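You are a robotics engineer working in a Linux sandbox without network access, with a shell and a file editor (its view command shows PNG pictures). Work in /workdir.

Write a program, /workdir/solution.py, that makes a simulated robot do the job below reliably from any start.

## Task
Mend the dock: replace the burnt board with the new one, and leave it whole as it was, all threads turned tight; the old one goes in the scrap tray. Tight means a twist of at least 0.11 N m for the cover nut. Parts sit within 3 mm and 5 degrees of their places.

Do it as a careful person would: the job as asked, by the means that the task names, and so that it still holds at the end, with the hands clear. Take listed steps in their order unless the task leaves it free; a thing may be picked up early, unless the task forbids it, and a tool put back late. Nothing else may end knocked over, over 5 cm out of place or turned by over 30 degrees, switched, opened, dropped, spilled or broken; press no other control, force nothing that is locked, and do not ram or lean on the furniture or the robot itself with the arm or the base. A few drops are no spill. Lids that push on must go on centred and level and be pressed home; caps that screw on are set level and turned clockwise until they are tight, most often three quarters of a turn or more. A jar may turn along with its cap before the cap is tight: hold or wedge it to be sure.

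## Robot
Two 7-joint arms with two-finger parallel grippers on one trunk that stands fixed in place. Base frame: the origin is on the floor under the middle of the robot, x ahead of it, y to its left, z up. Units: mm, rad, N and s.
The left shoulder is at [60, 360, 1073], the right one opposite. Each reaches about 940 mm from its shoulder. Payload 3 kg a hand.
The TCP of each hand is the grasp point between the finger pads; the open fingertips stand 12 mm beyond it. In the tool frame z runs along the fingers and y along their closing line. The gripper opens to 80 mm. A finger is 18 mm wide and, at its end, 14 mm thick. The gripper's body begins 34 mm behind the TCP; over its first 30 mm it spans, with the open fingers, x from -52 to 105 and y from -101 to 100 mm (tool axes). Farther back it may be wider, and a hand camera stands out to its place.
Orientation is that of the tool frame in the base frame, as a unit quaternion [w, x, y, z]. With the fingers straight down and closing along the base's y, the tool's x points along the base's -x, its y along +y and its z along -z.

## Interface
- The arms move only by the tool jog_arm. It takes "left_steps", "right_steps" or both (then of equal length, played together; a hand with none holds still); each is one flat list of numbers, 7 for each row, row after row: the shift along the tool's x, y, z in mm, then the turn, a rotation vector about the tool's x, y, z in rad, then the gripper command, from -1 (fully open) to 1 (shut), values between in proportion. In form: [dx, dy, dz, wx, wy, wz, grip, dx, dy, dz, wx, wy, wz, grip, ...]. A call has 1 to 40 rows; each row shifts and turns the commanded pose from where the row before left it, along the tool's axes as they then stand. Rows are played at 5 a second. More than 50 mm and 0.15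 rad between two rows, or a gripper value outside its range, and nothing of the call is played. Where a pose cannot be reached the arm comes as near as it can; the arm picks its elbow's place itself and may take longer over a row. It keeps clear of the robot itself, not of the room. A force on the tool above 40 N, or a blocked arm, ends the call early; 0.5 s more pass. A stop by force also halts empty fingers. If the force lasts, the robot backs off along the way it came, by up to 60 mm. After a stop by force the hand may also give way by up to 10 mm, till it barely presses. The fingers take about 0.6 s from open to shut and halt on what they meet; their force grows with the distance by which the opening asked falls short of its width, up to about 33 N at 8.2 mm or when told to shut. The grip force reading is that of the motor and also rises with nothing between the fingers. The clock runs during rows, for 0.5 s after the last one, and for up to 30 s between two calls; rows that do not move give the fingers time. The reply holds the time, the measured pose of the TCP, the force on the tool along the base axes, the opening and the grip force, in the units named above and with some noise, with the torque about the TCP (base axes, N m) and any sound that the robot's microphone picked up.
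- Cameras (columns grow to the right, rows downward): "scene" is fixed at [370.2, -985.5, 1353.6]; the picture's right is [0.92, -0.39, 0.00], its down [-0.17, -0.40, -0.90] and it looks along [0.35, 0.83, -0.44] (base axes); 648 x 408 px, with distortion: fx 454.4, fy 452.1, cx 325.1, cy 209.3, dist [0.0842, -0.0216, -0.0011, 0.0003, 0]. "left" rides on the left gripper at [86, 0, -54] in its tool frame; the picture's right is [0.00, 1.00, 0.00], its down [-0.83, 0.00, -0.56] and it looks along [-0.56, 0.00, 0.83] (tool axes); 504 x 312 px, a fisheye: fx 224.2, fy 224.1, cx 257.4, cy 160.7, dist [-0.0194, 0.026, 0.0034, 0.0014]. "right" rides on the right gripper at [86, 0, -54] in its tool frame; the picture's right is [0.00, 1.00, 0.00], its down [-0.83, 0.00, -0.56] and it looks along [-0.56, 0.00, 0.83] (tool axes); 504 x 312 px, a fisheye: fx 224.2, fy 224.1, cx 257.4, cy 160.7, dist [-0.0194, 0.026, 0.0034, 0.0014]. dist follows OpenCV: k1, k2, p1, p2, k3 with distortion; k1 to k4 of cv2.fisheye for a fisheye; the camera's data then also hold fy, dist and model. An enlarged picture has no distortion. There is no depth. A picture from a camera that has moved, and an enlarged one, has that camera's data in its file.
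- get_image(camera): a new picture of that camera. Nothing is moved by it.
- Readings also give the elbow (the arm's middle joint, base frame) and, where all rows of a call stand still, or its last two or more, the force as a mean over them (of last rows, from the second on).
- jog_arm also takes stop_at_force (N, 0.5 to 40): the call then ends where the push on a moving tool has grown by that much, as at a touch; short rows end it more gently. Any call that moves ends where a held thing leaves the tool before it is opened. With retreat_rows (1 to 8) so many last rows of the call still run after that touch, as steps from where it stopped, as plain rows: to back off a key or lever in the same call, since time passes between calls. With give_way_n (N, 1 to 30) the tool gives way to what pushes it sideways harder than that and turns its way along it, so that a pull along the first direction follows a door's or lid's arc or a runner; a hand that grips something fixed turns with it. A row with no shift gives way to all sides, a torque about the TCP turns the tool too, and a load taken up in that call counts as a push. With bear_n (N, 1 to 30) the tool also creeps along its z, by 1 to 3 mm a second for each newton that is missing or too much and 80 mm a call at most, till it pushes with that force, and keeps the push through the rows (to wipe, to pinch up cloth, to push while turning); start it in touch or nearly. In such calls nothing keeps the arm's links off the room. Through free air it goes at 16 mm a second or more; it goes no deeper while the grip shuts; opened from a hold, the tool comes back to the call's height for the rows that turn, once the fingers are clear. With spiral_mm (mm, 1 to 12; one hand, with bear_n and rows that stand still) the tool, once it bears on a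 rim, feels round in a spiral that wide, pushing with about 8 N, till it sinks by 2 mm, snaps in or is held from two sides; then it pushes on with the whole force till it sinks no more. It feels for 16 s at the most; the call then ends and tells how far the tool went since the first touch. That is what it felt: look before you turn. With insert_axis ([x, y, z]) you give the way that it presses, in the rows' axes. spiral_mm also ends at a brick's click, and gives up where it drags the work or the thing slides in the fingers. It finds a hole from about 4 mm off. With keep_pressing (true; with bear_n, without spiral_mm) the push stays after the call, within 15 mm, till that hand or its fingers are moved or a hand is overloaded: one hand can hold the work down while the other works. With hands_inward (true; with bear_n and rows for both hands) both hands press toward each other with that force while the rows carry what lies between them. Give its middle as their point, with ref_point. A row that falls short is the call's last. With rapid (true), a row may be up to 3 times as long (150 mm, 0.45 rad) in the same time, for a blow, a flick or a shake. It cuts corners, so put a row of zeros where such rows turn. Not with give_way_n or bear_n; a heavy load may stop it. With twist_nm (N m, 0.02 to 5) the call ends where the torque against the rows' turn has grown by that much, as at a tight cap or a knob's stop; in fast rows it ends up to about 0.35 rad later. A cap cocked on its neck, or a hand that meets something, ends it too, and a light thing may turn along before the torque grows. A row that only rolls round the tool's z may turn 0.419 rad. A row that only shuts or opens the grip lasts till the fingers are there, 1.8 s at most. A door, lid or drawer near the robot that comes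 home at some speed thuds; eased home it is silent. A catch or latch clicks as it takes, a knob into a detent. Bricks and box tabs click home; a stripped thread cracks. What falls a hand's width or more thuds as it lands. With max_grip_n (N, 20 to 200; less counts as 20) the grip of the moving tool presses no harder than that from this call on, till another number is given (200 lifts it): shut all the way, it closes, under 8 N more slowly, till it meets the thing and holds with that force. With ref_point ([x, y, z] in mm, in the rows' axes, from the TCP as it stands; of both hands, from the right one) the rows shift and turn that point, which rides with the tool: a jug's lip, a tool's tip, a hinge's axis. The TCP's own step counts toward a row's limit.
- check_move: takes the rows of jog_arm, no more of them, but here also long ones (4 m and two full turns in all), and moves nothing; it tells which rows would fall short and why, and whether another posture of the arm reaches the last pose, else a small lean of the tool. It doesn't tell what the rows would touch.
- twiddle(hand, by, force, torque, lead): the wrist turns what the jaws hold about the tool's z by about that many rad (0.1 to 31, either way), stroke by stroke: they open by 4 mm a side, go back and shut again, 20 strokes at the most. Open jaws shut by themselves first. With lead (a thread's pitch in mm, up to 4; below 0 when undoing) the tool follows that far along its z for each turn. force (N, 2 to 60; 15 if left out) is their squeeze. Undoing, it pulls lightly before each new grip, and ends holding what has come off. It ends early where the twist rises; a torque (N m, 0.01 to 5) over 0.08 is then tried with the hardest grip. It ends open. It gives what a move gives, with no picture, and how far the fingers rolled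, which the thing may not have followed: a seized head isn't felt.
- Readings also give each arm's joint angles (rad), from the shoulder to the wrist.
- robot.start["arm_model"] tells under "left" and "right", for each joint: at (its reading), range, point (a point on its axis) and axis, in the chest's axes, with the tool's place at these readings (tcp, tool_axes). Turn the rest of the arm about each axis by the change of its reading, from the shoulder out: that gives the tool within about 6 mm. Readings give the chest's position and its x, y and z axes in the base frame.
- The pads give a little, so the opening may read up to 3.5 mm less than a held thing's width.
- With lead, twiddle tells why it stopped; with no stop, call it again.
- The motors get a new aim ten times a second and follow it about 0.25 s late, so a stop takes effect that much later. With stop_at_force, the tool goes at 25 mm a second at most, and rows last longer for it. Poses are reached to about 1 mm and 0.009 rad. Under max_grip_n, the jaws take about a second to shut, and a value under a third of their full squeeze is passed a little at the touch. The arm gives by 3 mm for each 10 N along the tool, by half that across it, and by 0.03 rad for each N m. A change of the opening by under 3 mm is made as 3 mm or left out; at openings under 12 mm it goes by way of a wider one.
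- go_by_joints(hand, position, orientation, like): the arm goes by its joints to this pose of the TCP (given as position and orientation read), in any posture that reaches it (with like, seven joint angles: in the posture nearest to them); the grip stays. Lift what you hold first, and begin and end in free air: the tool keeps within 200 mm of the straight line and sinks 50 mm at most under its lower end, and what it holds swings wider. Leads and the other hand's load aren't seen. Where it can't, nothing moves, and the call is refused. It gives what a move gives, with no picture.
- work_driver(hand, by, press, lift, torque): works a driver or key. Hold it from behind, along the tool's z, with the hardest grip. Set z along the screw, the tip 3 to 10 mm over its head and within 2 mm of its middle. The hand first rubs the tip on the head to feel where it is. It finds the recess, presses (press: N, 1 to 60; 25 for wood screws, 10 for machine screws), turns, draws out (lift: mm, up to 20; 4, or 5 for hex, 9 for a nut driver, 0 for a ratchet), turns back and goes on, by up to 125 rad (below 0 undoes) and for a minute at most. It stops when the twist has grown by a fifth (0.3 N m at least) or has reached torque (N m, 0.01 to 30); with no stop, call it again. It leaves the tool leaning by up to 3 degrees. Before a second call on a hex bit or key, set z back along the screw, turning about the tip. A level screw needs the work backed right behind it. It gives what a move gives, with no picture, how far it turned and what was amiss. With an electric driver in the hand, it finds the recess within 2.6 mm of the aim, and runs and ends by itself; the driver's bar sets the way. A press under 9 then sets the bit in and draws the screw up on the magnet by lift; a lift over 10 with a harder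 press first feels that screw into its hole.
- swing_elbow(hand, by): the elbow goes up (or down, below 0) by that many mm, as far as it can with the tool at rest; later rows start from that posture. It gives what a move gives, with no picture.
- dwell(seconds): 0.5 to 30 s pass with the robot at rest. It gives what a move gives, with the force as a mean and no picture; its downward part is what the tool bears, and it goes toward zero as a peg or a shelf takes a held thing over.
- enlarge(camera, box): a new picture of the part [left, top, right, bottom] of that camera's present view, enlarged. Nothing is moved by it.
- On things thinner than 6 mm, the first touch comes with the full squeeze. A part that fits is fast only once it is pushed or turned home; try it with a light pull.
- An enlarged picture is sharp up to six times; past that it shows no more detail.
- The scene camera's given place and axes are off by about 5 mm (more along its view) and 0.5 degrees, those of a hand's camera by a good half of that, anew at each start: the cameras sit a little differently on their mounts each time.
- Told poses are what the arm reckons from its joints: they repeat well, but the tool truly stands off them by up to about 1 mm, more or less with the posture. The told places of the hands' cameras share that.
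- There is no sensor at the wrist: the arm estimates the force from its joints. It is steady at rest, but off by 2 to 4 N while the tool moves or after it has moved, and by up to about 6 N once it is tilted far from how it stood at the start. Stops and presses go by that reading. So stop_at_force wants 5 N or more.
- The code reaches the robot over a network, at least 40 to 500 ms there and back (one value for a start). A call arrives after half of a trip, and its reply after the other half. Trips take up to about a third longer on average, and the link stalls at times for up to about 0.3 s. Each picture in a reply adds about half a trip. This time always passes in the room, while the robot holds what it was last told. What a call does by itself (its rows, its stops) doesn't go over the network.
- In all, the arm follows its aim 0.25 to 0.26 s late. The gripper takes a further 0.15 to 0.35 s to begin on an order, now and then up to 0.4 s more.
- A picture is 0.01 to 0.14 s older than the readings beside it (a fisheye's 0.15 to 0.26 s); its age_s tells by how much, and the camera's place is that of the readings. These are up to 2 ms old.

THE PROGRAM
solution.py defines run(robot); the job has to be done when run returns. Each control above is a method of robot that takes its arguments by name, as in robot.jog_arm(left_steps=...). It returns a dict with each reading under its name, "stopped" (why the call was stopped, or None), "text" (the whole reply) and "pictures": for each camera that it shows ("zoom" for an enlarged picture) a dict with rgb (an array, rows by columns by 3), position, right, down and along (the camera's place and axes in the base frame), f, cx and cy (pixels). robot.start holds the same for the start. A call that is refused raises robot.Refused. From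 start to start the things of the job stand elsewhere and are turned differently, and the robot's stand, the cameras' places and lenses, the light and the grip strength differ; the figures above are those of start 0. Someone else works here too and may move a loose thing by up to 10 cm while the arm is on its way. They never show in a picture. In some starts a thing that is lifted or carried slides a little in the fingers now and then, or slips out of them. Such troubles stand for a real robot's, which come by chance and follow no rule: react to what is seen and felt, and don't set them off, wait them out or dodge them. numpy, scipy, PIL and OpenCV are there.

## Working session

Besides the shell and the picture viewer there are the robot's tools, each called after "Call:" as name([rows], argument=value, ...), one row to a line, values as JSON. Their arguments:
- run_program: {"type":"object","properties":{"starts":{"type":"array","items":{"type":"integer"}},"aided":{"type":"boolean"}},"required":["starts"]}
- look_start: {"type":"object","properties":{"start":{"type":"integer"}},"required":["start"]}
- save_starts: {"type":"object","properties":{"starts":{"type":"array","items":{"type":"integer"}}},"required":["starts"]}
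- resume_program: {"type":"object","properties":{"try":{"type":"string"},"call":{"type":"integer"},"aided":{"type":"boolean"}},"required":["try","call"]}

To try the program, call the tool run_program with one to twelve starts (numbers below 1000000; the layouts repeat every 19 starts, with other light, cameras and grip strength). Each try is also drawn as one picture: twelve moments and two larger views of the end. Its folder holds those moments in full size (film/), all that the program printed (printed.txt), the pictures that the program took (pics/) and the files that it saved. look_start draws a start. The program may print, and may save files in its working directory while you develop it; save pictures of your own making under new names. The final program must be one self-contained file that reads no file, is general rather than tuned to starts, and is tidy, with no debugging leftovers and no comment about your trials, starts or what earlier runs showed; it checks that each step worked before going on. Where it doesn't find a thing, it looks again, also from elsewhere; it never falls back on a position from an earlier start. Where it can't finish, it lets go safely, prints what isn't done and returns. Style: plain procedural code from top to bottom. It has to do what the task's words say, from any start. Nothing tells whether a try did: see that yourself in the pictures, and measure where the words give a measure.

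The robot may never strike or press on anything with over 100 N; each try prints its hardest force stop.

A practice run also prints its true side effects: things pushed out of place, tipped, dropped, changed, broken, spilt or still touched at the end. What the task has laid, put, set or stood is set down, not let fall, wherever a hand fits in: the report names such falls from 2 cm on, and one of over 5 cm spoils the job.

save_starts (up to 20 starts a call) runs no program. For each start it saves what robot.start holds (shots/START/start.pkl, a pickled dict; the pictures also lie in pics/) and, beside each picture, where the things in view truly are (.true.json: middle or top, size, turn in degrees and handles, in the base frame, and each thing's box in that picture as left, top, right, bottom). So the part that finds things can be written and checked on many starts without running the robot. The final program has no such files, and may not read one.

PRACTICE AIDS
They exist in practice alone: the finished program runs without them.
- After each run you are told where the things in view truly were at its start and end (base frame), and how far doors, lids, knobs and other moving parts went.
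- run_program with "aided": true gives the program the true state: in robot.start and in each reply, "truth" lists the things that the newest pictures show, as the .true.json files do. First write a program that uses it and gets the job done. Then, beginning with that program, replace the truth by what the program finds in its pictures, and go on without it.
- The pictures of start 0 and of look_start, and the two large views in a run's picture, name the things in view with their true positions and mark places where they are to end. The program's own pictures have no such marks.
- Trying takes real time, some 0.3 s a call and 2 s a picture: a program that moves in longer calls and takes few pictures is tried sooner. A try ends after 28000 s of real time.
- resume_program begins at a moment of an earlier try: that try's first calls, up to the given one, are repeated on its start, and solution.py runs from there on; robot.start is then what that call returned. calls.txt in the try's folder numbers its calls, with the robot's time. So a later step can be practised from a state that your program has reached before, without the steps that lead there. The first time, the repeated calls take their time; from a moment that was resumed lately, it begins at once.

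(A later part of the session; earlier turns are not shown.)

```bash
cd /workdir && cat src/d_robot.py src/e_look.py
```

```text
# ---------------------------------------------------------------- the arms
# A hand's pose is its tool frame turned upright: z points up the fingers and the camera looks along x.

FLIP = np.diag([-1.0, 1.0, -1.0, 1.0])
SIDES = {"left": 1, "right": -1}
FINGERTIP, FINGER_HALF_WIDTH, FINGER_THICKNESS, BODY_HEIGHT = 12.0, 9.0, 14.0, 34.0
BODY_BACK, BODY_FRONT, BODY_SIDE = -105.0, 52.0, 101.0
BODY_CORNERS = np.array([[x, side * y, z] for side in (-1, 1)
                         for x, y, z in ((-105, 45, 52), (-32, 101, 34), (32, 101, 34), (52, 101, 44))])
WRIST_HEIGHT, WRIST_OFFSET, ARM_LENGTH, ROLL_RANGE = 207.0, 88.0, 719.0, 164.0
TOUCH_FORCE = 9.0

state = {}      # the robot, its last readings, the hand at work and where the work area ends
hands = {}      # by hand: commanded pose, grip, load and camera
places = {}     # by thing: its last known pose
shapes = {}     # by thing: the way that it lies
seats = {}      # by part: its place in the housing's frame
lost = set()    # the parts that have to be searched for
ledges = {}     # points on what else the fingers may meet: the mat's edge, and by part what they met beside it


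class Setback(Exception):
    """A step went wrong in a way that another attempt may mend."""


class Stuck(Exception):
    """The job cannot be finished."""


def call(control, **arguments):
    reply = getattr(state["robot"], control)(**arguments)
    state["readings"].update(reply)
    return reply


def hand_pose(hand):
    pose = pose_at(state["readings"][hand + "_position"])
    pose[:3, :3] = Rotation.from_quat(np.roll(state["readings"][hand + "_orientation"], -1)).as_matrix()
    return pose @ FLIP


def jaw_width(hand):
    return state["readings"][hand + "_width"]


def reach_left(hand, pose):
    """How many mm more the arm could stretch at this pose."""
    wrist = pose[:3, 3] + WRIST_HEIGHT * pose[:3, 2] - hands[hand]["shoulder"]
    return ARM_LENGTH - np.hypot(np.hypot(*wrist[:2]) - WRIST_OFFSET, wrist[2])


def middle_yaw(hand, pose):
    """The hand's yaw at the middle of the wrist's roll."""
    x, y, _ = pose[:3, 3] - hands[hand]["shoulder"]
    return np.degrees(np.arctan2(y, x)) - 45 * SIDES[hand]


def roll_left(hand, pose):
    return ROLL_RANGE - abs(wrap(yaw_of(pose) - middle_yaw(hand, pose)))


def room_left(pose):
    """How far the hand's body is inside the work area's right end."""
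    return carry_points(pose, BODY_CORNERS)[:, 1].min() - state["right end"]


def within_reach(hand, pose, spare=3.0):
    """The pose, drawn into the work area and toward the shoulder as far as the arm's length asks."""
    pose = pose_at([0, max(0.0, -room_left(pose)), 0]) @ pose
    for _ in range(300):
        if reach_left(hand, pose) >= spare:
            break
        pose = pose_at(2 * unit((hands[hand]["shoulder"] - pose[:3, 3]) * [1, 1, 0])) @ pose
    return pose


def poses_between(hand, start, goal, step):
    """A straight way that turns the wrist the way round that it can go."""
    yaws = [middle_yaw(hand, pose) + wrap(yaw_of(pose) - middle_yaw(hand, pose)) for pose in (start, goal)]
    leans = [offset_between(levelled(pose), pose)[3:] for pose in (start, goal)]
    turn = abs(yaws[1] - yaws[0]) + 1.5 * np.linalg.norm(leans[1] - leans[0])
    count = int(np.ceil(max(np.linalg.norm(goal[:3, 3] - start[:3, 3]) / step, turn / 7.5, 1e-6)))
    return [pose_at(start[:3, 3] * (1 - t) + goal[:3, 3] * t, yaws[0] * (1 - t) + yaws[1] * t)
            @ turned(leans[0] * (1 - t) + leans[1] * t) for t in np.arange(1, count + 1) / count]


def go(hand, *goals, step=40.0, guarded=False):
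    """Move through the goals and come to rest. Gives whether the way was free; a lost load is a setback."""
    own, rows = hands[hand], []
    for goal in goals:
        for pose in poses_between(hand, own["aim"], goal, step):
            offset = offset_between(own["aim"] @ FLIP, pose @ FLIP)
            rows.append([*offset[:3], *np.radians(offset[3:]), own["grip"]])
            own["aim"] = pose
    rows += [[0.0] * 6 + [own["grip"]]] * 3
    options = dict(stop_at_force=TOUCH_FORCE) if guarded else {}
    stopped = ""
    while rows and not stopped:
        steps, rows = [float(value) for row in rows[:40] for value in row], rows[40:]
        stopped = call("jog_arm", **{hand + "_steps": steps}, **options)["stopped"] or ""
    miss = offset_between(own["aim"], hand_pose(hand))
    arrived = not stopped and np.linalg.norm(miss[:3]) < 3 and np.linalg.norm(miss[3:]) < 2
    own["aim"] = nudged(own["aim"], miss[None] * (0.4 if arrived else 1.0))[0]
    if own["load"] and (jaw_width(hand) < own["width"] - 4 or "left the tool" in stopped):
        name = own["load"]
        let_go(hand)
        places[name] = pose_at([*places[name][:2, 3], mat_height()], yaw_of(places[name]))
        lost.add(name)
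        raise Setback(f"the {name} slipped out of the fingers")
    return arrived


def set_jaws(hand, opening):
    grip = 1 - opening / 40
    if abs(grip - hands[hand]["grip"]) > 0.01:
        hands[hand]["grip"] = grip
        call("jog_arm", **{hand + "_steps": [0.0] * 6 + [grip]})


def let_go(hand):
    """Open the fingers and draw the hand up and back."""
    own = hands[hand]
    places[own["load"]], own["load"] = hand_pose(hand) @ own["hold"], None
    set_jaws(hand, own["opening"])
    go(hand, within_reach(hand, raised(own["aim"] @ pose_at([0, 0, 15]), 15)), step=10.0)


def lower(hand, goal, beyond=0.0, slow=5.0):
    """Feel the way down to the goal, and that much beyond. Gives the height over the goal at the end."""
    for _ in range(2):
        start = hand_pose(hand)[2, 3] - goal[2, 3]
        if start < slow + 3 or go(hand, raised(goal, slow), step=4.0, guarded=True):
            go(hand, raised(goal, -beyond), step=1.5, guarded=True)
        height = hand_pose(hand)[2, 3] - goal[2, 3]
        if height < 1.5 or start - height < 1.0:
            break
    return height


def lift(hand, height):
    goal = raised(hands[hand]["aim"], height)
    if not any(go(hand, goal, step=3.0, guarded=True) for _ in range(3)):
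        raise Setback(f"the {hands[hand]['load']} did not come free")


def align(hand, goal, tolerance=0.4):
    """Go to the goal, and again until the hand stands that close to it sideways."""
    for _ in range(4):
        go(hand, goal, step=5.0, guarded=True)
        if apart(hand_pose(hand), goal) < tolerance:
            break


# ---------------------------------------------------------------- keeping clear

def mat_height():
    return places["housing"][2, 3]


def corners_at(name, pose=None):
    return carry_points(places[name] if pose is None else pose, shapes[name]["corners"])


def known_points(but=None):
    """Points on the edges of all things known."""
    return np.concatenate([carry_points(pose, shapes[name]["points"]) for name, pose in places.items() if name != but]
                          + list(ledges.values()))


def under_body(x, y, margin):
    return (x > BODY_BACK - margin) & (x < BODY_FRONT + margin) & (np.abs(y) < BODY_SIDE + margin)


def headroom(pose, points, opening, load, margin):
    """How far the hand's body, and its fingers with their load, are above the given points."""
    x, y, z = carry_points(inverse(pose), points).T
    fingers = (np.abs(x) < FINGER_HALF_WIDTH + margin) & (np.abs(y) < opening / 2 + FINGER_THICKNESS + margin)
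    gaps = [BODY_HEIGHT - z[under_body(x, y, margin)], -FINGERTIP - z[fingers]]
    if load is not None:
        least, most = load.min(axis=0), load.max(axis=0)
        gaps.append(least[2] - z[(x > least[0] - margin) & (x < most[0] + margin)
                                 & (y > least[1] - margin) & (y < most[1] + margin)])
    return np.min(np.concatenate(gaps), initial=np.inf)


def can_work(hand, pose, points, opening, spare=0.0):
    """Whether the arm reaches this pose with the hand's body and its open fingers clear of the points."""
    if reach_left(hand, pose) < 7 + spare or roll_left(hand, pose) < 8 + spare or room_left(pose) < spare:
        return False
    x, y, z = carry_points(inverse(pose), points).T
    out = np.abs(y) - opening / 2
    fingers = ((np.abs(x) < FINGER_HALF_WIDTH + 1) & (z > -FINGERTIP - 1)
               & (out > -1) & (out < FINGER_THICKNESS + 1 + np.maximum(z - 6, 0)))
    return not (fingers | under_body(x, y, 3 + spare) & (z > BODY_HEIGHT - 3)).any()


def travel(hand, goal):
    """Rise, cross over and come to stand at or above the goal, no higher than the things on the way ask."""
    own, load = hands[hand], None
    step, margin, gap, floor = 20.0, 14.0, 12.0, mat_height() + 45
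    if own["load"]:
        step, margin, gap = 12.0, 6.0, 10.0 if own["width"] > 18 else 6.0
        load = corners_at(own["load"], own["hold"])
    way = [own["aim"]] + poses_between(hand, own["aim"], goal, step)
    points, heights = known_points(own["load"]), []
    for share, pose in zip(np.linspace(0, 1, len(way)), way):
        if own["load"]:
            floor = pose[2, 3] + mat_height() + 6 + gap - carry_points(pose, load)[:, 2].min()
        elif share < 1:
            floor = max(pose[2, 3], mat_height() + (85 if apart(way[0], goal) > 25 else 45))
        else:
            floor = mat_height() + 45
        heights.append(max(floor, pose[2, 3] + gap - headroom(pose, points, jaw_width(hand), load, margin),
                           goal[2, 3] if apart(pose, goal) < 30 else 0))
    heights = [max(heights[max(0, k - 1):k + 2]) for k in range(len(way))] + [heights[-1]]
    way = [within_reach(hand, raised(pose, height - pose[2, 3])) for pose, height in zip(way + [goal], heights)]
    if not go(hand, *way, step=15.0 if own["load"] else 40.0) and not go(hand, way[-1], guarded=True):
        raise Setback(f"the {hand} hand did not get through")


def parking(hand):
    return pose_at(hands[hand]["shoulder"] + [390, 140 * SIDES[hand], 130])


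def park(hand):
    """Up, back toward the trunk and out to the side."""
    rest, now = parking(hand), hands[hand]["aim"]
    up = within_reach(hand, raised(now, max(0.0, rest[2, 3] - 200 - now[2, 3])))
    go(hand, up, pose_at([rest[0, 3], up[1, 3], rest[2, 3]]), rest)


def use(hand):
    """Make this the hand at work, with the other out of its way and its camera calibrated."""
    if state["working"] != hand:
        park(state["working"])
        state["working"] = hand
        rest = parking(hand)
        go(hand, pose_at([rest[0, 3], places["housing"][1, 3], rest[2, 3]]))
    if not hands[hand]["calibrated"]:
        calibrate(hand)
    return hand


def best_hand(pose):
    """The hand at work if it reaches well above the pose with ease, else the one that reaches it better."""
    pose = raised(levelled(pose), 40)
    if reach_left(state["working"], pose) >= 20:
        return state["working"]
    return max(hands, key=lambda hand: reach_left(hand, pose))


# ---------------------------------------------------------------- finding things

SURE, CLEAR = 0.5, 0.8      # the scores from which a fit counts as the thing, and needs no second try
BENCH_GUESS = 850.0


def look(hand, corners=None):
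    """A picture from the hand's camera; enlarged around the corners, if given."""
    own = hands[hand]
    picture = None
    if corners is not None:
        lens = dict(own["lens"], told=hand_pose(hand) @ own["camera"], mount=own["mount"])
        pixels = to_pixels(lens, corners)
        least, most = np.clip(pixels.min(axis=0) - 12, 0, own["size"]), np.clip(pixels.max(axis=0) + 12, 0, own["size"])
        if (most - least).min() > 20:
            middle, half = (least + most) / 2, np.maximum((most - least) / 2, 42)
            window = np.r_[np.maximum(middle - half, 0), np.minimum(middle + half, own["size"])]
            picture = call("enlarge", camera=hand, box=[int(value) for value in window])["pictures"]["zoom"]
    if picture is None:
        picture = call("get_image", camera=hand)["pictures"][hand]
    return make_view(picture, hand_pose(hand), jaw_width(hand), own["mount"], own["cast"])


def look_past_load(hand, corners=None):
    own, view = hands[hand], look(hand, corners)
    for solid in shapes[own["load"]]["solid"]:
        view = hide(view, carry_points(hand_pose(hand) @ own["hold"], solid["corners"] * 1.03))
    return view


def look_closely(hand, corners, yaws, height=38.0):
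    """Enlarged pictures of the corners, taken from that height above them at each of the yaws."""
    point, views = [*corners[:, :2].mean(axis=0), corners[:, 2].max() + height], []
    for yaw in yaws:
        travel(hand, within_reach(hand, pose_at(point, yaw), 5.0))
        views.append(look(hand, corners))
    return views


def two_sides(hand, pose, last=None):
    """Two yaws at right angles that the wrist can take over this pose, ending with the last if that is given."""
    middle = middle_yaw(hand, pose)
    yaw = middle + np.clip(wrap((yaw_of(hands[hand]["aim"]) if last is None else last) - middle), -150, 150)
    other = yaw - 90 * np.sign(yaw - middle + 1e-6)
    return (yaw, other) if last is None else (other, yaw)


def overview(hand, point, yaw=0.0):
    """A wide picture of the bench around a point."""
    stand = pose_at([*point[:2], mat_height() + 190], yaw) @ pose_at([-70, 0, 0])
    set_jaws(hand, 80)
    travel(hand, within_reach(hand, stand, 20.0))
    return look(hand)


def fit_shape(views, shape, guess, height_spread=4.0, slant=None):
    slant = slant or shape["slant"]
    spread = [3, 3, height_spread, slant, slant, 3 if shape["period"] else 0.01]
    return fit_from(views, shape["model"], guess, spread, guess if tilt_of(guess) > 4 else levelled(guess))


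def candidates(views, shape, around, span, heights):
    """Poses at which the colours suggest this shape, with how well they match, the likeliest first."""
    found, yaws = [], np.arange(0, shape["period"] or 1, 5.0 if np.ptp(shape["corners"]) > 30 else 15.0)
    for height in heights:
        for pose in sweep(views, shape["rough"], [*around[:2], height], span, yaws, 4):
            found.append((colour_match(views, shape["rough"], pose), pose))
    kept = []
    for match, pose in sorted(found, key=lambda item: -item[0]):
        if match > 0.2 and all(np.abs(offset_between(pose, other)).max() > 12 for _, other in kept):
            kept.append((match, pose))
    return kept


def nearest_turn(name, pose):
    """Of the turns that look alike, the one nearest to the last known."""
    change = wrap(yaw_of(pose) - yaw_of(places.get(name, pose)))
    return pose @ pose_at([0, 0, 0], 180 * (shapes[name]["period"] == 180 and abs(change) > 90))


def recognise(views, name, guess):
    """The thing's pose if the views show it at or near the guess, else None."""
    best = fit_shape(views, shapes[name], guess)
    if best[1] < CLEAR:
        for _, pose in candidates(views, shapes[name], guess[:3, 3], 30, [guess[2, 3]])[:3]:
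            pose, score = fit_shape(views, shapes[name], pose)
            best = max(best, (pose, score - 0.05), key=lambda fit: fit[1])
    return nearest_turn(name, best[0]) if best[1] >= SURE else None


def identify(views, name, around, heights):
    """The best fit near a point among all the ways in which the thing can lie: score, shape and pose."""
    twins = [pose for other, pose in places.items() if other != name and SHAPES[other] is SHAPES[name]]
    best = 0.0, SHAPES[name][0], None
    for shape in SHAPES[name]:
        guesses = poses_by_holes(views) if shape["model"] is SHIELD else []
        guesses += [pose for _, pose in candidates(views, shape, around, 36, heights)[:3]]
        for slant in (shape["slant"], 12.0)[:1 + ("grip" in shape)]:
            for guess in guesses:
                if best[0] >= CLEAR and (best[1] is shape or best[1]["period"] and not best[1]["doubt"]):
                    break
                pose, score = fit_shape(views, shape, guess, 5.0, slant)
                if (score - shape["doubt"] > best[0] - best[1]["doubt"] + 0.02 * (slant > shape["slant"])
                        and tilt_of(pose) < 40 and all(apart(pose, twin) > 10 for twin in twins)):
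                    best = score, shape, pose
    return best


def space_around(name, point):
    """The corners of a box that holds the thing, however it lies near the point."""
    half = np.abs(SHAPES[name][0]["corners"][:, :2]).max() + 20
    tallest = max(shape["corners"][:, 2].max() for shape in SHAPES[name])
    return point + corners_of([box(0, 0, 2 * half, 2 * half, -5, tallest + 5)])


def search(hand, name, around):
    """Look for a thing from several places, farther afield each time, and note where and how it lies."""
    dock, loose = places["housing"][:3, 3], "grip" in SHAPES[name][0]
    far, near = (mat_height() + np.array(steps if loose else [0]) for steps in ([-3, 12, 36], [-8, 0, 8, 16, 27, 39]))
    sideways = -90.0 * SIDES[hand]
    for point, yaw, span in ((around, 0, 140), (around, sideways, 140), (around + [90, 0, 0], 0, 200),
                             (dock, 0, 300), (dock + [0, 250, 0], 0, 300), (dock + [60, -100, 0], sideways, 300)):
        view = overview(hand, point, yaw)
        hints = sorted((hint for shape in SHAPES[name] for hint in candidates([view], shape, point, span, far)),
                       key=lambda hint: np.linalg.norm(hint[1][:2, 3] - around[:2]) / 1000 - hint[0])
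        spots, fits = [dock] * (name == "shield"), []
        for _, pose in hints:
            if len(spots) < 5 and all(np.linalg.norm(pose[:2, 3] - spot[:2]) > 25 for spot in spots):
                spots.append(pose[:3, 3])
        for spot in spots:
            fits.append(identify([look(hand, space_around(name, spot))], name, spot, far))
            if fits[-1][0] >= CLEAR and not fits[-1][1]["doubt"]:
                break
        fits = sorted((fit for fit in fits if fit[0] > SURE - 0.15), key=lambda fit: fit[1]["doubt"] - fit[0])
        for score, shape, pose in fits[:3]:
            if loose and not (score >= CLEAR and shape["period"] and not shape["doubt"]):
                space = space_around(name, pose[:3, 3])
                views = look_closely(hand, space, two_sides(hand, pose), max(30.0, np.ptp(space[:, 0]) / 2))
                score, shape, pose = identify(views, name, pose[:3, 3], near)
            if score >= SURE + shape["doubt"] / 2:
                shapes[name] = shape
                note_place(name, nearest_turn(name, pose))
                lost.discard(name)
                return
    raise Stuck(f"the {name} was not found")


def locate(hand, name, yaw=None):
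    """Measure a thing from close by, a small one from two sides, searching for it if it is not where it was."""
    for _ in range(6):
        guess, corners = places[name], corners_at(name)
        if np.ptp(shapes[name]["corners"]) < 30:
            yaws = two_sides(hand, guess, yaw)
        else:
            turns = [yaw_of(guess), yaw_of(guess) + 180] if yaw is None else [yaw]
            yaws = [max(turns, key=lambda angle: min(40, roll_left(hand, pose_at(guess[:3, 3], angle))))]
        pose = recognise(look_closely(hand, corners, yaws, 42.0 if len(yaws) == 1 else 32.0), name, guess)
        if pose is None:
            search(hand, name, guess[:3, 3])
            continue
        note_place(name, pose)
        if apart(pose, guess) < 4 and abs(wrap(yaw_of(pose) - yaw_of(guess))) < 5:
            return pose
    raise Stuck(f"the {name} could not be measured")


def note_place(name, pose):
    """Note a thing's pose; what is in the dock moves with the housing."""
    if name == "housing":
        pose = levelled(pose)
        for part in [part for part in seats if is_seated(part, 3.0)]:
            places[part] = pose @ inverse(places[name]) @ places[part]
    if name in ledges and apart(pose, places[name]) > 2:
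        del ledges[name]
    places[name] = pose


def seat_of(name):
    return places["housing"] @ seats[name]


def resting_pose(name):
    return places[name] if tilt_of(places[name]) > 2.5 else levelled(places[name])


def is_upright(name):
    return shapes[name] is SHAPES[name][0]


def is_seated(name, slack=1.0):
    period = shapes[name]["period"]
    shift = carry_points(inverse(seat_of(name)), places[name][:3, 3])
    twist = wrap(yaw_of(places[name]) - yaw_of(seat_of(name)), period) if period else 0.0
    return (name not in lost and is_upright(name) and np.hypot(*shift[:2]) < 2.0 * slack and abs(shift[2]) < 2.0 * slack
            and tilt_of(places[name]) < 2.5 * slack and abs(twist) < 3 * slack)


def is_aside(name):
    x, y, _ = carry_points(inverse(places["housing"]), corners_at(name)).T
    return name not in lost and (x.min() > 68 or x.max() < -68 or y.min() > 48 or y.max() < -48)


def locate_dock():
    """Measure the dock, by its cover while that is on, else by its rim. Gives the hand that did it."""
    hand = use(best_hand(places["housing"]))
    if is_seated("cover", 3.0):
        before = places["cover"]
        housing = locate(hand, "cover") @ inverse(before) @ places["housing"]
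        places["cover"] = before
        note_place("housing", housing)
    elif is_aside("cover"):
        locate(hand, "housing")
    return hand


def fit_between_fingers(hand, name, guess):
    """The pose of a part between the fingers, which fix all but its slide and its swing; None if it is not seen."""
    view = look(hand, corners_at(name, guess))
    if shapes[name]["period"]:
        spreads = [2, 0.3, 2, 0.3, 2, 0.3], [6, 0.3, 6, 0.3, 12, 0.3]
        loose = [10, 0.6, 10, 0.5, 20, 0.5]
    else:
        spreads = [0.2, 0.2, 2, 0.05, 0.05, 0.01], [0.2, 0.2, 5, 0.05, 0.05, 0.01]
        loose = [0.05, 0.05, 6, 0.05, 0.05, 0.01]
    best = None, SURE - 0.1
    for spread in spreads:
        best = max(best, fit_from([view], shapes[name]["model"], guess, spread, None, loose), key=lambda fit: fit[1])
        if best[1] > CLEAR - 0.1:
            break
    return best[0]


def close_range_bias(hand, name):
    """With the open fingers around a part: the step from where it lies to where it seems to lie from so near."""
    place = resting_pose(name)
    seen = fit_between_fingers(hand, name, place)
    return inverse(place) @ seen if seen is not None and apart(seen, place) < 2.5 else np.eye(4)


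def measure_hold(hand):
    """Measure how the load sits in the fingers."""
    own = hands[hand]
    name, pose = own["load"], hand_pose(hand)
    seen = fit_between_fingers(hand, name, pose @ own["hold"] @ own["bias"])
    if seen is None:
        raise Setback(f"the {name} was not seen in the fingers")
    own["hold"] = inverse(pose) @ seen @ inverse(own["bias"])
    if np.linalg.norm(offset_between(own["first hold"], own["hold"]) * [1 / 10, 0, 1 / 12, 0, 1 / 8, 0]) > 1:
        raise Setback(f"the {name} has slid too far in the fingers")


def is_still_there(hand, model, pose, corners):
    """With the load in hand, check that something level has not moved."""
    spread = [1.5, 1.5, 0.05, 0.02, 0.02, 0.01 if model is STUD else 1.0]
    found, score = fit_from([look_past_load(hand, corners)], model, pose, spread)
    return score > SURE - 0.12 and apart(found, pose) < 1.8


def find_dock(hand):
    """Find the closed dock from high up and note where its parts must be."""
    rest, cover = parking(hand), shapes["cover"]
    for bench in BENCH_GUESS + np.array([0, -40, 40, -80, 80]):
        for lookout in ([30, -400, -40], [130, -250, -40], [130, -480, -10]):
            stand = pose_at(rest[:3, 3] + lookout)
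            go(hand, stand)
            for _, guess in candidates([look(hand)], cover, stand[:3, 3] + [200, 0, 0], 300,
                                       [bench + MAT_THICKNESS + RIM_HEIGHT])[:5]:
                pose, score = fit_shape([look(hand, corners_at("cover", guess))], cover, guess, 10.0)
                if tilt_of(pose) < 4 and score > SURE + 0.1:
                    places["housing"] = pose_at(pose[:3, 3] - [0, 0, RIM_HEIGHT], wrap(yaw_of(pose) + 90, 180) - 90)
                    seats.update({"cover": pose_at([0, 0, RIM_HEIGHT]), "shield": pose_at([0, 0, 4.8]),
                                  "burnt board": pose_at([0, 0, 10]), "left nut": pose_at([-STUD_X, 0, COVER_TOP]),
                                  "right nut": pose_at([STUD_X, 0, COVER_TOP])})
                    places.update({name: seat_of(name) for name in seats})
                    return
    raise Stuck("the dock was not found")


def calibrate(hand):
    """Find the camera's true mount by looking at the dock while the wrist rolls."""
    own = hands[hand]
    name = "housing" if is_aside("cover") else "cover"
    set_jaws(hand, 80)
    for _ in range(4):
        cameras, poses = [], []
        stand = within_reach(hand, raised(places["housing"], 98), 25.0)
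        for roll in (0, 100, 50, -50, -100):
            travel(hand, pose_at(stand[:3, 3], middle_yaw(hand, stand) + roll))
            view = look(hand, corners_at(name))
            pose = recognise([view], name, places[name])
            if pose is not None:
                cameras.append(view["told"])
                poses.append(pose)
        if len(poses) >= 3:
            pose, mount, misfit = solve_mount(cameras, poses)
            if misfit < 1.5:
                break
        else:
            before = places[name]
            search(hand, name, before[:3, 3])
            pose = places[name]
            places["cover"] = before if name == "cover" else places["cover"]
        note_place("housing", pose_at([*pose[:2, 3], mat_height()], yaw_of(pose)))
    else:
        raise Stuck(f"the {hand} camera could not be calibrated")
    housing = raised(pose, -RIM_HEIGHT if name == "cover" else 0)
    rise = mat_height() - housing[2, 3] if any(other["calibrated"] for other in hands.values()) else 0.0
    own.update(mount=mount, calibrated=True)
    raise_camera(hand, rise)
    note_place("housing", raised(housing, rise))


def raise_camera(hand, rise):
    own = hands[hand]
    own["mount"] = inverse(own["camera"]) @ raised(own["camera"] @ own["mount"], rise)


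def feel_height():
    """Touch the cover with the fingertips, which settles how high the camera sits on the hand."""
    for _ in range(3):
        hand = locate_dock()
        set_jaws(hand, 70)
        touch = raised(places["housing"], COVER_TOP + FINGERTIP)
        if abs(wrap(yaw_of(touch) - yaw_of(hand_pose(hand)))) > 90:
            touch = touch @ pose_at([0, 0, 0], 180)
        go(hand, raised(touch, 35))
        rise = lower(hand, raised(touch, -14), slow=26.0) - 14
        go(hand, raised(touch, 45))
        if abs(rise) < 12:
            raise_camera(hand, rise)
            note_place("housing", raised(places["housing"], rise))
            return
    raise Stuck("the cover was not felt where it was seen")


# ---------------------------------------------------------------- free places

CELL = 3.0


def map_ground(hand):
    """A grid over the work area: its points, which of them are bare, and which of those are on the mat."""
    dock = places["housing"][:3, 3]
    grid = np.stack(np.meshgrid(np.arange(-240, 150, CELL), np.arange(-240, 600, CELL), [0.0], indexing="ij"), -1)
    grid = grid[:, :, 0] + dock
    mat, wood = np.zeros((2,) + grid.shape[:2], np.uint8)
    for offset in (0, 280):
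        view = overview(hand, dock + [-20, offset, 0])
        for ground, colour, depth in ((mat, "mat", 0), (wood, "wood", MAT_THICKNESS)):
            ground |= sample(likeness(view, colour, 1.0) * view["seen"], to_pixels(view, grid - [0, 0, depth])) > 0.5
    near = np.ones((5, 5), np.uint8)
    ground = dict(grid=grid, mat=np.float32(mat), bare=mat | wood | (cv2.dilate(mat, near) & cv2.dilate(wood, near)))
    ledges["mat"] = grid[(mat & cv2.dilate(wood, near)) > 0] - [0, 0, 2]
    for name in places:
        occupy(ground, corners_at(name))
    return ground


def occupy(ground, corners):
    cells = (corners[:, 1::-1] - ground["grid"][0, 0, 1::-1]) / CELL
    cv2.fillConvexPoly(ground["bare"], cv2.convexHull(np.round(cells).astype(np.int32)), 0)


def free_spots(ground, half, yaws):
    """Poses at which a rectangle of these half sides lies on bare mat or bench, the handiest first."""
    grid, axis = ground["grid"], np.arange(-48, 49) * CELL
    room = cv2.distanceTransform(np.pad(ground["bare"], 1), cv2.DIST_L2, 5)[1:-1, 1:-1] * CELL
    cells = np.stack(np.meshgrid(axis, axis, [0.0], indexing="ij"), -1)[:, :, 0]
    from_edge = grid[..., 0] - grid[ground["bare"].argmax(axis=0), 0, 0]
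    spots = []
    for rank, yaw in enumerate(yaws):
        area = (np.abs(carry_points(pose_at([0, 0, 0], -yaw), cells)[..., :2]) <= np.add(half, 1)).all(axis=-1)
        margin = cv2.erode(room, area.astype(np.uint8), borderValue=0)
        on_mat = cv2.filter2D(ground["mat"], -1, np.float32(area / area.sum()))
        cost = (np.linalg.norm(grid[..., :2] - places["housing"][:2, 3], axis=-1) - 6 * np.minimum(margin, 20)
                + 3 * np.maximum(60 - from_edge, 0) + 40 * rank
                + 400 * ((on_mat > 0.005) & (on_mat < 0.995)) + 800 * ((on_mat > 0.005) & (on_mat < 0.62)))
        for i, j in 2 * np.argwhere(margin[::2, ::2] >= 3):
            spots.append((cost[i, j], grid[i, j] - [0, 0, MAT_THICKNESS * (on_mat[i, j] < 0.005)], yaw))
    return (pose_at(point, yaw) for _, point, yaw in sorted(spots, key=lambda spot: spot[0]))
```

```bash
cd /workdir && cat src/a_head.py src/b_models.py; cat dev/pl.py dev/lg.sh dev/dbg.py; ls; ls -d */ | head -50
```

```text
"""Mend the dock: open it, scrap the burnt board, fit the new one, close it and tighten the nuts.

Parts are found by fitting simple solid models to the pictures of the hand cameras.
Lengths are in mm and angles in degrees; a pose is a 4 x 4 matrix in the base frame.
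"""
import cv2
import numpy as np
from scipy.optimize import least_squares
from scipy.spatial.transform import Rotation


# ---------------------------------------------------------------- geometry

def unit(vectors):
    return vectors / (np.linalg.norm(vectors, axis=-1, keepdims=True) + 1e-9)


def pose_at(position, yaw=0.0):
    pose = np.eye(4)
    pose[:3, :3] = Rotation.from_euler("z", yaw, degrees=True).as_matrix()
    pose[:3, 3] = position
    return pose


def turned(rotation_vector, position=(0, 0, 0)):
    pose = pose_at(position)
    pose[:3, :3] = Rotation.from_rotvec(rotation_vector, degrees=True).as_matrix()
    return pose


def carry_points(pose, points):
    return np.asarray(points, float) @ pose[:3, :3].T + pose[:3, 3]


def raised(pose, height):
    return pose_at([0, 0, height]) @ pose


def wrap(angle, period=360.0):
    return (angle + period / 2) % period - period / 2


def yaw_of(pose):
    return np.degrees(np.arctan2(-pose[0, 1], pose[1, 1]))


def tilt_of(pose):
    return np.degrees(np.arccos(min(1.0, abs(pose[2, 2]))))


def levelled(pose):
    return pose_at(pose[:3, 3], yaw_of(pose))


def apart(pose, other):
    return np.linalg.norm(pose[:2, 3] - other[:2, 3])


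inverse = np.linalg.inv


# ---------------------------------------------------------------- part models
# A model is a list of convex solids in the part's own frame, z = 0 at its foot.
# A solid with a colour is looked for in the pictures; its weight tells how much it counts.

def prism(outline, low, high, colour, weight):
    """A solid: its corners, its faces as planes, and points on its edges with the two faces that meet there."""
    count = len(outline)
    corners = np.array([[*point, z] for z in (low, high) for point in outline], float)
    normals = unit(np.cross(np.roll(corners[:count], -1, 0) - corners[:count], [0, 0, 1]))
    planes = np.r_[np.c_[normals, (normals * corners[:count]).sum(axis=1)], [[0, 0, 1, high + 0.03], [0, 0, -1, -low]]]
    pairs = [(k, (k + 1) % count) for k in range(count)]
    edges = [(a, b, a, count + 1) for a, b in pairs] + [(count + a, count + b, a, count) for a, b in pairs]
    edges += [(b, count + b, a, b) for a, b in pairs if high - low > 2]
    rows = []
    for start, end, *faces in edges:
        way = corners[end] - corners[start]
        steps = max(1, int(np.linalg.norm(way) / 2.5))
        rows += [[*(corners[start] + way * (k + 0.5) / steps), *unit(way), *faces] for k in range(steps)]
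    rows = np.array(rows)
    return dict(corners=corners, planes=planes, points=rows[:, :3], tangents=rows[:, 3:6], faces=rows[:, 6:].astype(int),
                colour=colour, weight=weight)


def box(x, y, length, width, low, high, colour=None, weight=0.0):
    corners = np.array([[1, 1], [-1, 1], [-1, -1], [1, -1]]) * [length / 2, width / 2] + [x, y]
    return prism(corners, low, high, colour, weight)


def disc(x, y, diameter, low, high, colour=None, weight=0.0):
    """A round solid; oval if two diameters are given."""
    count = int(np.clip(np.max(diameter) * 2, 6, 24))
    angles = np.arange(count) * 2 * np.pi / count
    outline = np.c_[np.cos(angles), np.sin(angles)] * diameter / 2 / np.cos(np.pi / count)
    return prism(outline + [x, y], low, high, colour, weight)


def moved(model, pose):
    return [dict(solid, corners=carry_points(pose, solid["corners"]), points=carry_points(pose, solid["points"]),
                 tangents=solid["tangents"] @ pose[:3, :3].T,
                 planes=(solid["planes"] * [1, 1, 1, -1]) @ inverse(pose) * [1, 1, 1, -1]) for solid in model]


def corners_of(model):
    return np.concatenate([solid["corners"] for solid in model])


def board_model(transformer, capacitors, marks):
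    return ([box(0, 0, 60, 42, 0, 1.6, "pcb", 2),
             box(-3, 0, 19.8, 19.8, 1.6, 15.4, transformer, 2),
             box(-3, 0, 20.3, 6.7, 1.6, 15.8, "no " + transformer, 0.5),
             box(-23, -6, 8.8, 18, 1.6, 8.2, "white", 1.5)]
            + [disc(19, y, 7.6, 1.6, 11.8) for y in (-12, -2)]
            + [disc(19, y, 7.6, 11.9, 11.9, capacitors, 0.4) for y in (-12, -2)]
            + [disc(x, 16, 4, 1.6, 1.6, "no pcb", 0.1) for x in (-25, 25)] + marks)


def can_model(length, width, height):
    return [box(0, 0, length, width, 0, height - 0.1), box(0, 0, length, width, height, height, "grey", 1)]


STUD_X, HOLE_PITCH, THREAD_PITCH, MAT_THICKNESS = 56.0, 7.92, 0.8, 8.0
RIM_HEIGHT, COVER_TOP, STUD_TOP = 35.0, 39.0, 47.0

NUT = [disc(0, 0, 18, 2.5, 11, "black", 1), disc(0, 0, 13, 0, 2.5), disc(0, 0, 5.6, 11, 11, "dark", 0.1)]
FALLEN_NUT = [NUT[0], disc(0, 0, 13, 0, 2.5, "black", 0.3), NUT[2], disc(0, 0, 5.6, -0.05, -0.05, "dark", 0.1)]
STUD = [disc(0, 0, 5, 0, 7.2, "light", 1), disc(0, 0, 3.1, 7.2, 8, "light", 0.2)]
COVER = ([box(0, 0, 140, 100, 0, 4, "cover", 3)]
         + [box(0, y, 55, 12, 4, 22) for y in (-20.5, 20.5)]
         + [box(x, 0, 3.2, 8.2, 4, 4.5, "gold", 0.25) for x in (-12, -4, 4, 12)])
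SCORCH = [disc(8, -5.3, (40, 29.4), 1.6, 1.65, "brown"), disc(9.5, -5, (35, 25), 1.6, 1.7, "black")]
HOLES = np.array([[HOLE_PITCH * i, HOLE_PITCH * j, 27.05] for j in range(-2, 3) for i in range(-3, 4)])
SHIELD = can_model(69.2, 51.4, 27) + [disc(x, y, 1.9, z, z, "dark", 0.04) for x, y, z in HOLES]
WALLS = [(0, 48.5, 134, 3), (0, -48.5, 134, 3), (68.5, 0, 3, 94), (-68.5, 0, 3, 94)]
POSTS = [disc(x, 0, size, 0, top) for x in (-STUD_X, STUD_X) for size, top in ((12, RIM_HEIGHT), (5, STUD_TOP))]
PINS = [disc(x, y, 3, 0, 17) for x in (-25, 25) for y in (-16, 16)]
HOUSING_WALLS = [box(*wall, 0, RIM_HEIGHT - 0.1) for wall in WALLS] + POSTS
HOUSING = HOUSING_WALLS + [box(*wall, RIM_HEIGHT, RIM_HEIGHT, "light", 0.5) for wall in WALLS]
TRAY = [box(0, 0, 115.5, 100, 21, 23.5, "red", 1), box(0, 0, 110, 95, 0, 21, "red", 0.5)]
TRAY_WALLS = [box(*wall, 0, 24) for wall in ((0, 47.5, 115, 5), (0, -47.5, 115, 5), (55, 0, 5, 100), (-55, 0, 5, 100))]
TRAY_FLOOR = np.array([52.0, 45.0, 4.0])


def shape(model, period, slant, rough=None, solid=None, floor=0.0, doubt=0.0, **handling):
    """One way in which a thing can lie.

    model: what is fitted; rough: what is searched for from afar; solid: what the hand keeps clear of;
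    period: the turn after which it looks the same, 0 if round; slant: how far from level it is looked for;
    floor: the height that the fingertips stay above; doubt: what is taken off its score against the other ways.
    Handling: grip, the grasp point; jaws, for each way to close on it the turn, the width and the opening;
    entry, its way down into its seat; tipping, the grasp point and the hand's last lean for turning it over.
    """
    solid = solid or model[:4]
    return dict(handling, model=model, period=period, slant=slant, rough=rough or model, floor=floor, doubt=doubt,
                corners=corners_of(solid), points=np.concatenate([part["points"] for part in solid]), solid=solid)


def board_shapes(transformer, capacitors, marks):
    model = board_model(transformer, capacitors, marks)
    underside = [box(0, 0, 42, 60, 14, 15.6, "pcb", 1), box(0, 0, 20, 20, 0, 14), box(0, 0, 16, 16, 15.7, 15.7, "pcb", 2)]
    return [shape(model, 360, 5.0, solid=model[:6], floor=1.6, grip=[-3, 0, 17.5], jaws=[(0, 19.5, 31)], entry=7.0),
            shape(underside, 180, 5.0, doubt=0.25, grip=[0, 0, 19], jaws=[(0, 59.5, 72), (90, 41.5, 52)],
                  tipping=([-12, 0, 18], 80))]


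def fallen_shield(length, width, height, jaws, tipping):
    return shape(can_model(length, width, height), 180, 2.0, doubt=0.25, grip=[0, 0, height - 1],
                 jaws=jaws, tipping=([0, 0, height - 4], tipping))


NUT_SHAPES = [shape(NUT, 0, 0.1, solid=NUT[:2], grip=[0, 0, 13.5], jaws=[(0, 16.6, 30)], entry=3.0),
              shape(moved(FALLEN_NUT, turned([0, 180, 0], [0, 0, 11])), 0, 0.1, doubt=0.02,
                    grip=[0, 0, 13], jaws=[(0, 16.6, 30)], tipping=([0, 0, 15.7], 50)),
              shape(moved(FALLEN_NUT, turned([0, -90, 0], [6.75, 0, 9])), 360, 0.5, doubt=0.02,
                    grip=[0, 0, 14], jaws=[(0, 17, 30), (90, 10.5, 24)], tipping=([-4, 0, 15.7], 50))]

# By thing: how it lies the right way up, then how else it may lie after a fall.
SHAPES = {
    "housing": [shape(HOUSING, 180, 0.2, [box(0, 0, 140, 100, 0, RIM_HEIGHT, "grey", 1)], HOUSING_WALLS + PINS)],
    "tray": [shape(TRAY, 180, 0.5, TRAY[:1], TRAY_WALLS)],
    "cover": [shape(COVER, 180, 2.0, solid=COVER[:3], floor=4.0, grip=[0, 0, 19], jaws=[(0, 52.7, 70)], entry=12.0)],
    "shield": [shape(SHIELD, 180, 2.0, SHIELD[:2], SHIELD[:1], grip=[0, 0, 28], entry=6.5,
                     jaws=[(0, 51.3, 58), (0, 51.3, 54.5), (90, 69, 78)]),
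               fallen_shield(51.4, 69.2, 27, [(0, 69, 79), (90, 51.3, 58)], 56),
               fallen_shield(27, 69.2, 51.4, [(0, 69, 79), (90, 26.8, 36)], 50),
               fallen_shield(27, 51.4, 69.2, [(0, 51.3, 64), (90, 26.8, 36)], 50)],
    "burnt board": board_shapes("brown", "black", SCORCH),
    "new board": board_shapes("yellow", "blue", []),
    "left nut": NUT_SHAPES,
    "right nut": NUT_SHAPES,
}
# planning sandbox: load(run, n) sets places/hands
import sys
exec(open('/workdir/dev/vt.py').read())
for f in ('d_robot','e_look','f_job'): exec(open(f'/workdir/src/{f}.py').read())
def setup(run,n=-1):
    meta=runviews(run);m=meta[n]
    places.clear();places.update(m['places']);shapes.update({k:SHAPES[k][i] for k,i in m['shapes'].items()})
    for h in SIDES: hands[h]=dict(shoulder=np.array([60,360*SIDES[h],1073.]),aim=m['pose'],load=None)
    state.update({'working':m['hand'],'right end':min(places['tray'][1,3]-84,places['housing'][1,3]-170)})
    seats.update({"cover": pose_at([0, 0, RIM_HEIGHT]), "shield": pose_at([0, 0, 4.8]),"burnt board": pose_at([0, 0, 10]),"new board": pose_at([0, 0, 10]), "left nut": pose_at([-STUD_X, 0, COVER_TOP]),"right nut": pose_at([STUD_X, 0, COVER_TOP])})
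    ns=[k['n'] for k in meta[:m['n']+1] if 'zoom' not in k['file']][-2:]
    V=[mv(meta[k]) for k in ns];globals()['overview']=lambda *a,**k:(V.append(V.pop(0)),V[0])[1]
    globals()['use']=lambda h:h
    map_ground('left');return meta
#!/bin/bash
# lg.sh RUN [from_time] [to_time]
awk -v a=${2:-0} -v b=${3:-99999} '{t=$1+0; if (t>0) last=t; if (last>=a && last<=b) print}' runs/$1/log.txt | sed -e 's/stopped in row [0-9]* ([a-z]* hand): the force on the tool changed by as much as was asked; the commanded pose now lies on the row.s line, as far along as the tool got \[\]/touch/' -e 's/stopped in row [0-9]* ([a-z]* hand): //' -e 's/; the commanded pose is now the measured one \[\]//' | cut -c1-170


# ---- development logging
import time as _t, sys as _sys, traceback as _tb
np.set_printoptions(precision=2,suppress=True,linewidth=200)
def _show(p): return 'None' if p is None else '%.1f %.1f %.1f y%.1f t%.1f'%(*p[:3,3],yaw_of(p),tilt_of(p))
def _mname(model):
    if model is STUD: return 'stud'
    for k,t in SHAPES.items():
        for i,sh in enumerate(t):
            if sh['model'] is model: return k+('#%d'%i if i else '')
    return '..'
def _fmt(a):
    if isinstance(a,np.ndarray): return '['+_show(a)+']' if a.shape==(4,4) else str(a) if a.size<7 else '..'
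    if isinstance(a,dict):
        if 'hand' in a: return '{%s turn%s op%s odd%s tilt%.0f}'%(a['hand'],a.get('turn'),a['opening'],a.get('odd'),tilt_of(a['pose']) if 'pose' in a else 0)
        if 'model' in a: return _mname(a['model'])
        return 'v%s'%a.get('n','')
    if isinstance(a,list): return _mname(a) if not(a and isinstance(a[0],dict) and 'told' in a[0]) else 'v'+'+'.join(str(v['n']) for v in a)
    if isinstance(a,tuple): return '('+', '.join(_fmt(x) for x in a)+')'
    if isinstance(a,float): return '%.2f'%a
    if callable(a): return ''
    return str(a)
_depth=[0];_n=[0];_quiet=[0]
def _log(*a): print('%6.1f'%state['readings']['clock'],' '*_depth[0]+' '.join(str(x) for x in a))
def _wrap(name,enter=False):
    f=globals()[name]
    def g(*a,**k):
        if enter: _log('>',name,*[_fmt(x) for x in a],'c%d'%_n[0])
        _depth[0]+=1;_quiet[0]+=name=='identify'
        try: r=f(*a,**k)
        finally: _depth[0]-=1;_quiet[0]-=name=='identify'
        if not enter or r is not None: _log(name,*([] if enter else [_fmt(x) for x in a]),'->',_fmt(r))
        return r
    g.__name__=name;globals()[name]=g
_call=call
def call(control,**k):
    r=_call(control,**k);_n[0]+=1
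    if control=='twiddle': _log('twiddle',k['by'],r['stopped'],r.get('fingers rolled'),_show(hand_pose(k['hand'])),jaw_width(k['hand']))
    elif r.get('stopped') or any('reach' in x for x in r):
        h=state['working'];s=r['stopped'] or ''
        _log('  stop:','touch' if 'as much as was asked' in s else s.split('): ')[-1][:60],[x for x in r if 'reach' in x] or '',_show(hand_pose(h)),jaw_width(h),'F',r.get(h+'_force'))
    return r
_look=look;_meta=[]
def look(hand,corners=None):
    v=_look(hand,corners);v['n']=len(_meta);o=hands[hand]
    _meta.append(dict(n=v['n'],hand=hand,pose=hand_pose(hand),width=jaw_width(hand),mount=o['mount'],cast=o['cast'],told=v['told'],load=o['load'],hold=o.get('hold'),clock=state['readings']['clock'],fits=[],
        lshape=[s is shapes[o['load']] for s in SHAPES[o['load']]].index(True) if o['load'] else 0,places=dict(places),shapes={k:[s is x for s in SHAPES[k]].index(True) for k,x in shapes.items()}))
    return v
_ff=fit_from
def fit_from(views,model,guess,spread,prior=None,prior_spread=None):
    r=_ff(views,model,guess,spread,prior,prior_spread);nm=_mname(model)
    for v in views: _meta[v['n']]['fits'].append(dict(name=nm,guess=guess,pose=r[0],score=r[1],spread=spread,prior=prior,prior_spread=prior_spread,views=[w['n'] for w in views]))
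    if not _quiet[0]: _log('  fit',_fmt(views),nm,_show(r[0]),'s%.2f'%r[1])
    return r
_mh=measure_hold
def measure_hold(hand):
    b=hands[hand]['hold']
    try: _mh(hand)
    finally: _log('hold',_show(inverse(hands[hand]['hold'])),'change',offset_between(b,hands[hand]['hold']))
_al=align
def align(hand,goal,tolerance=0.4):
    n=_n[0];_al(hand,goal,tolerance);_log('align',_n[0]-n,offset_between(goal,hand_pose(hand))[:3])
_is=is_seated
def is_seated(name,slack=1.0):
    r=_is(name,slack)
    if slack<2: _log('SEATED',name,r,offset_between(seat_of(name),places[name]))
    return r
for _k in 'unscrew set_aside scrap fit screw_on close_on set_down lay_in_tray fit_in_dock push_home calibrate feel_height search find_dock park move_to_spot turn_over'.split(): _wrap(_k,True)
for _k in 'lower choose_spot solve_mount raise_camera identify close_range_bias'.split(): _wrap(_k)
_run=run
def run(robot):
    import pickle,io,contextlib
    t=_t.time();buf=open('log.txt','w',buffering=1)
    with contextlib.redirect_stdout(buf):
        try: _run(robot)
        except BaseException: print(_tb.format_exc())
    buf.close();pickle.dump(_meta,open('meta.pkl','wb'))
    L=open('log.txt').read().split('\n')
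    print('\n'.join(l for l in L if l and not l[:6].replace('.','').strip().isdigit())[-1200:]);print('real',round(_t.time()-t))
dev
final.py
pics
runs
shots
solution.py
src
start0
dev/
pics/
runs/
shots/
src/
start0/
```

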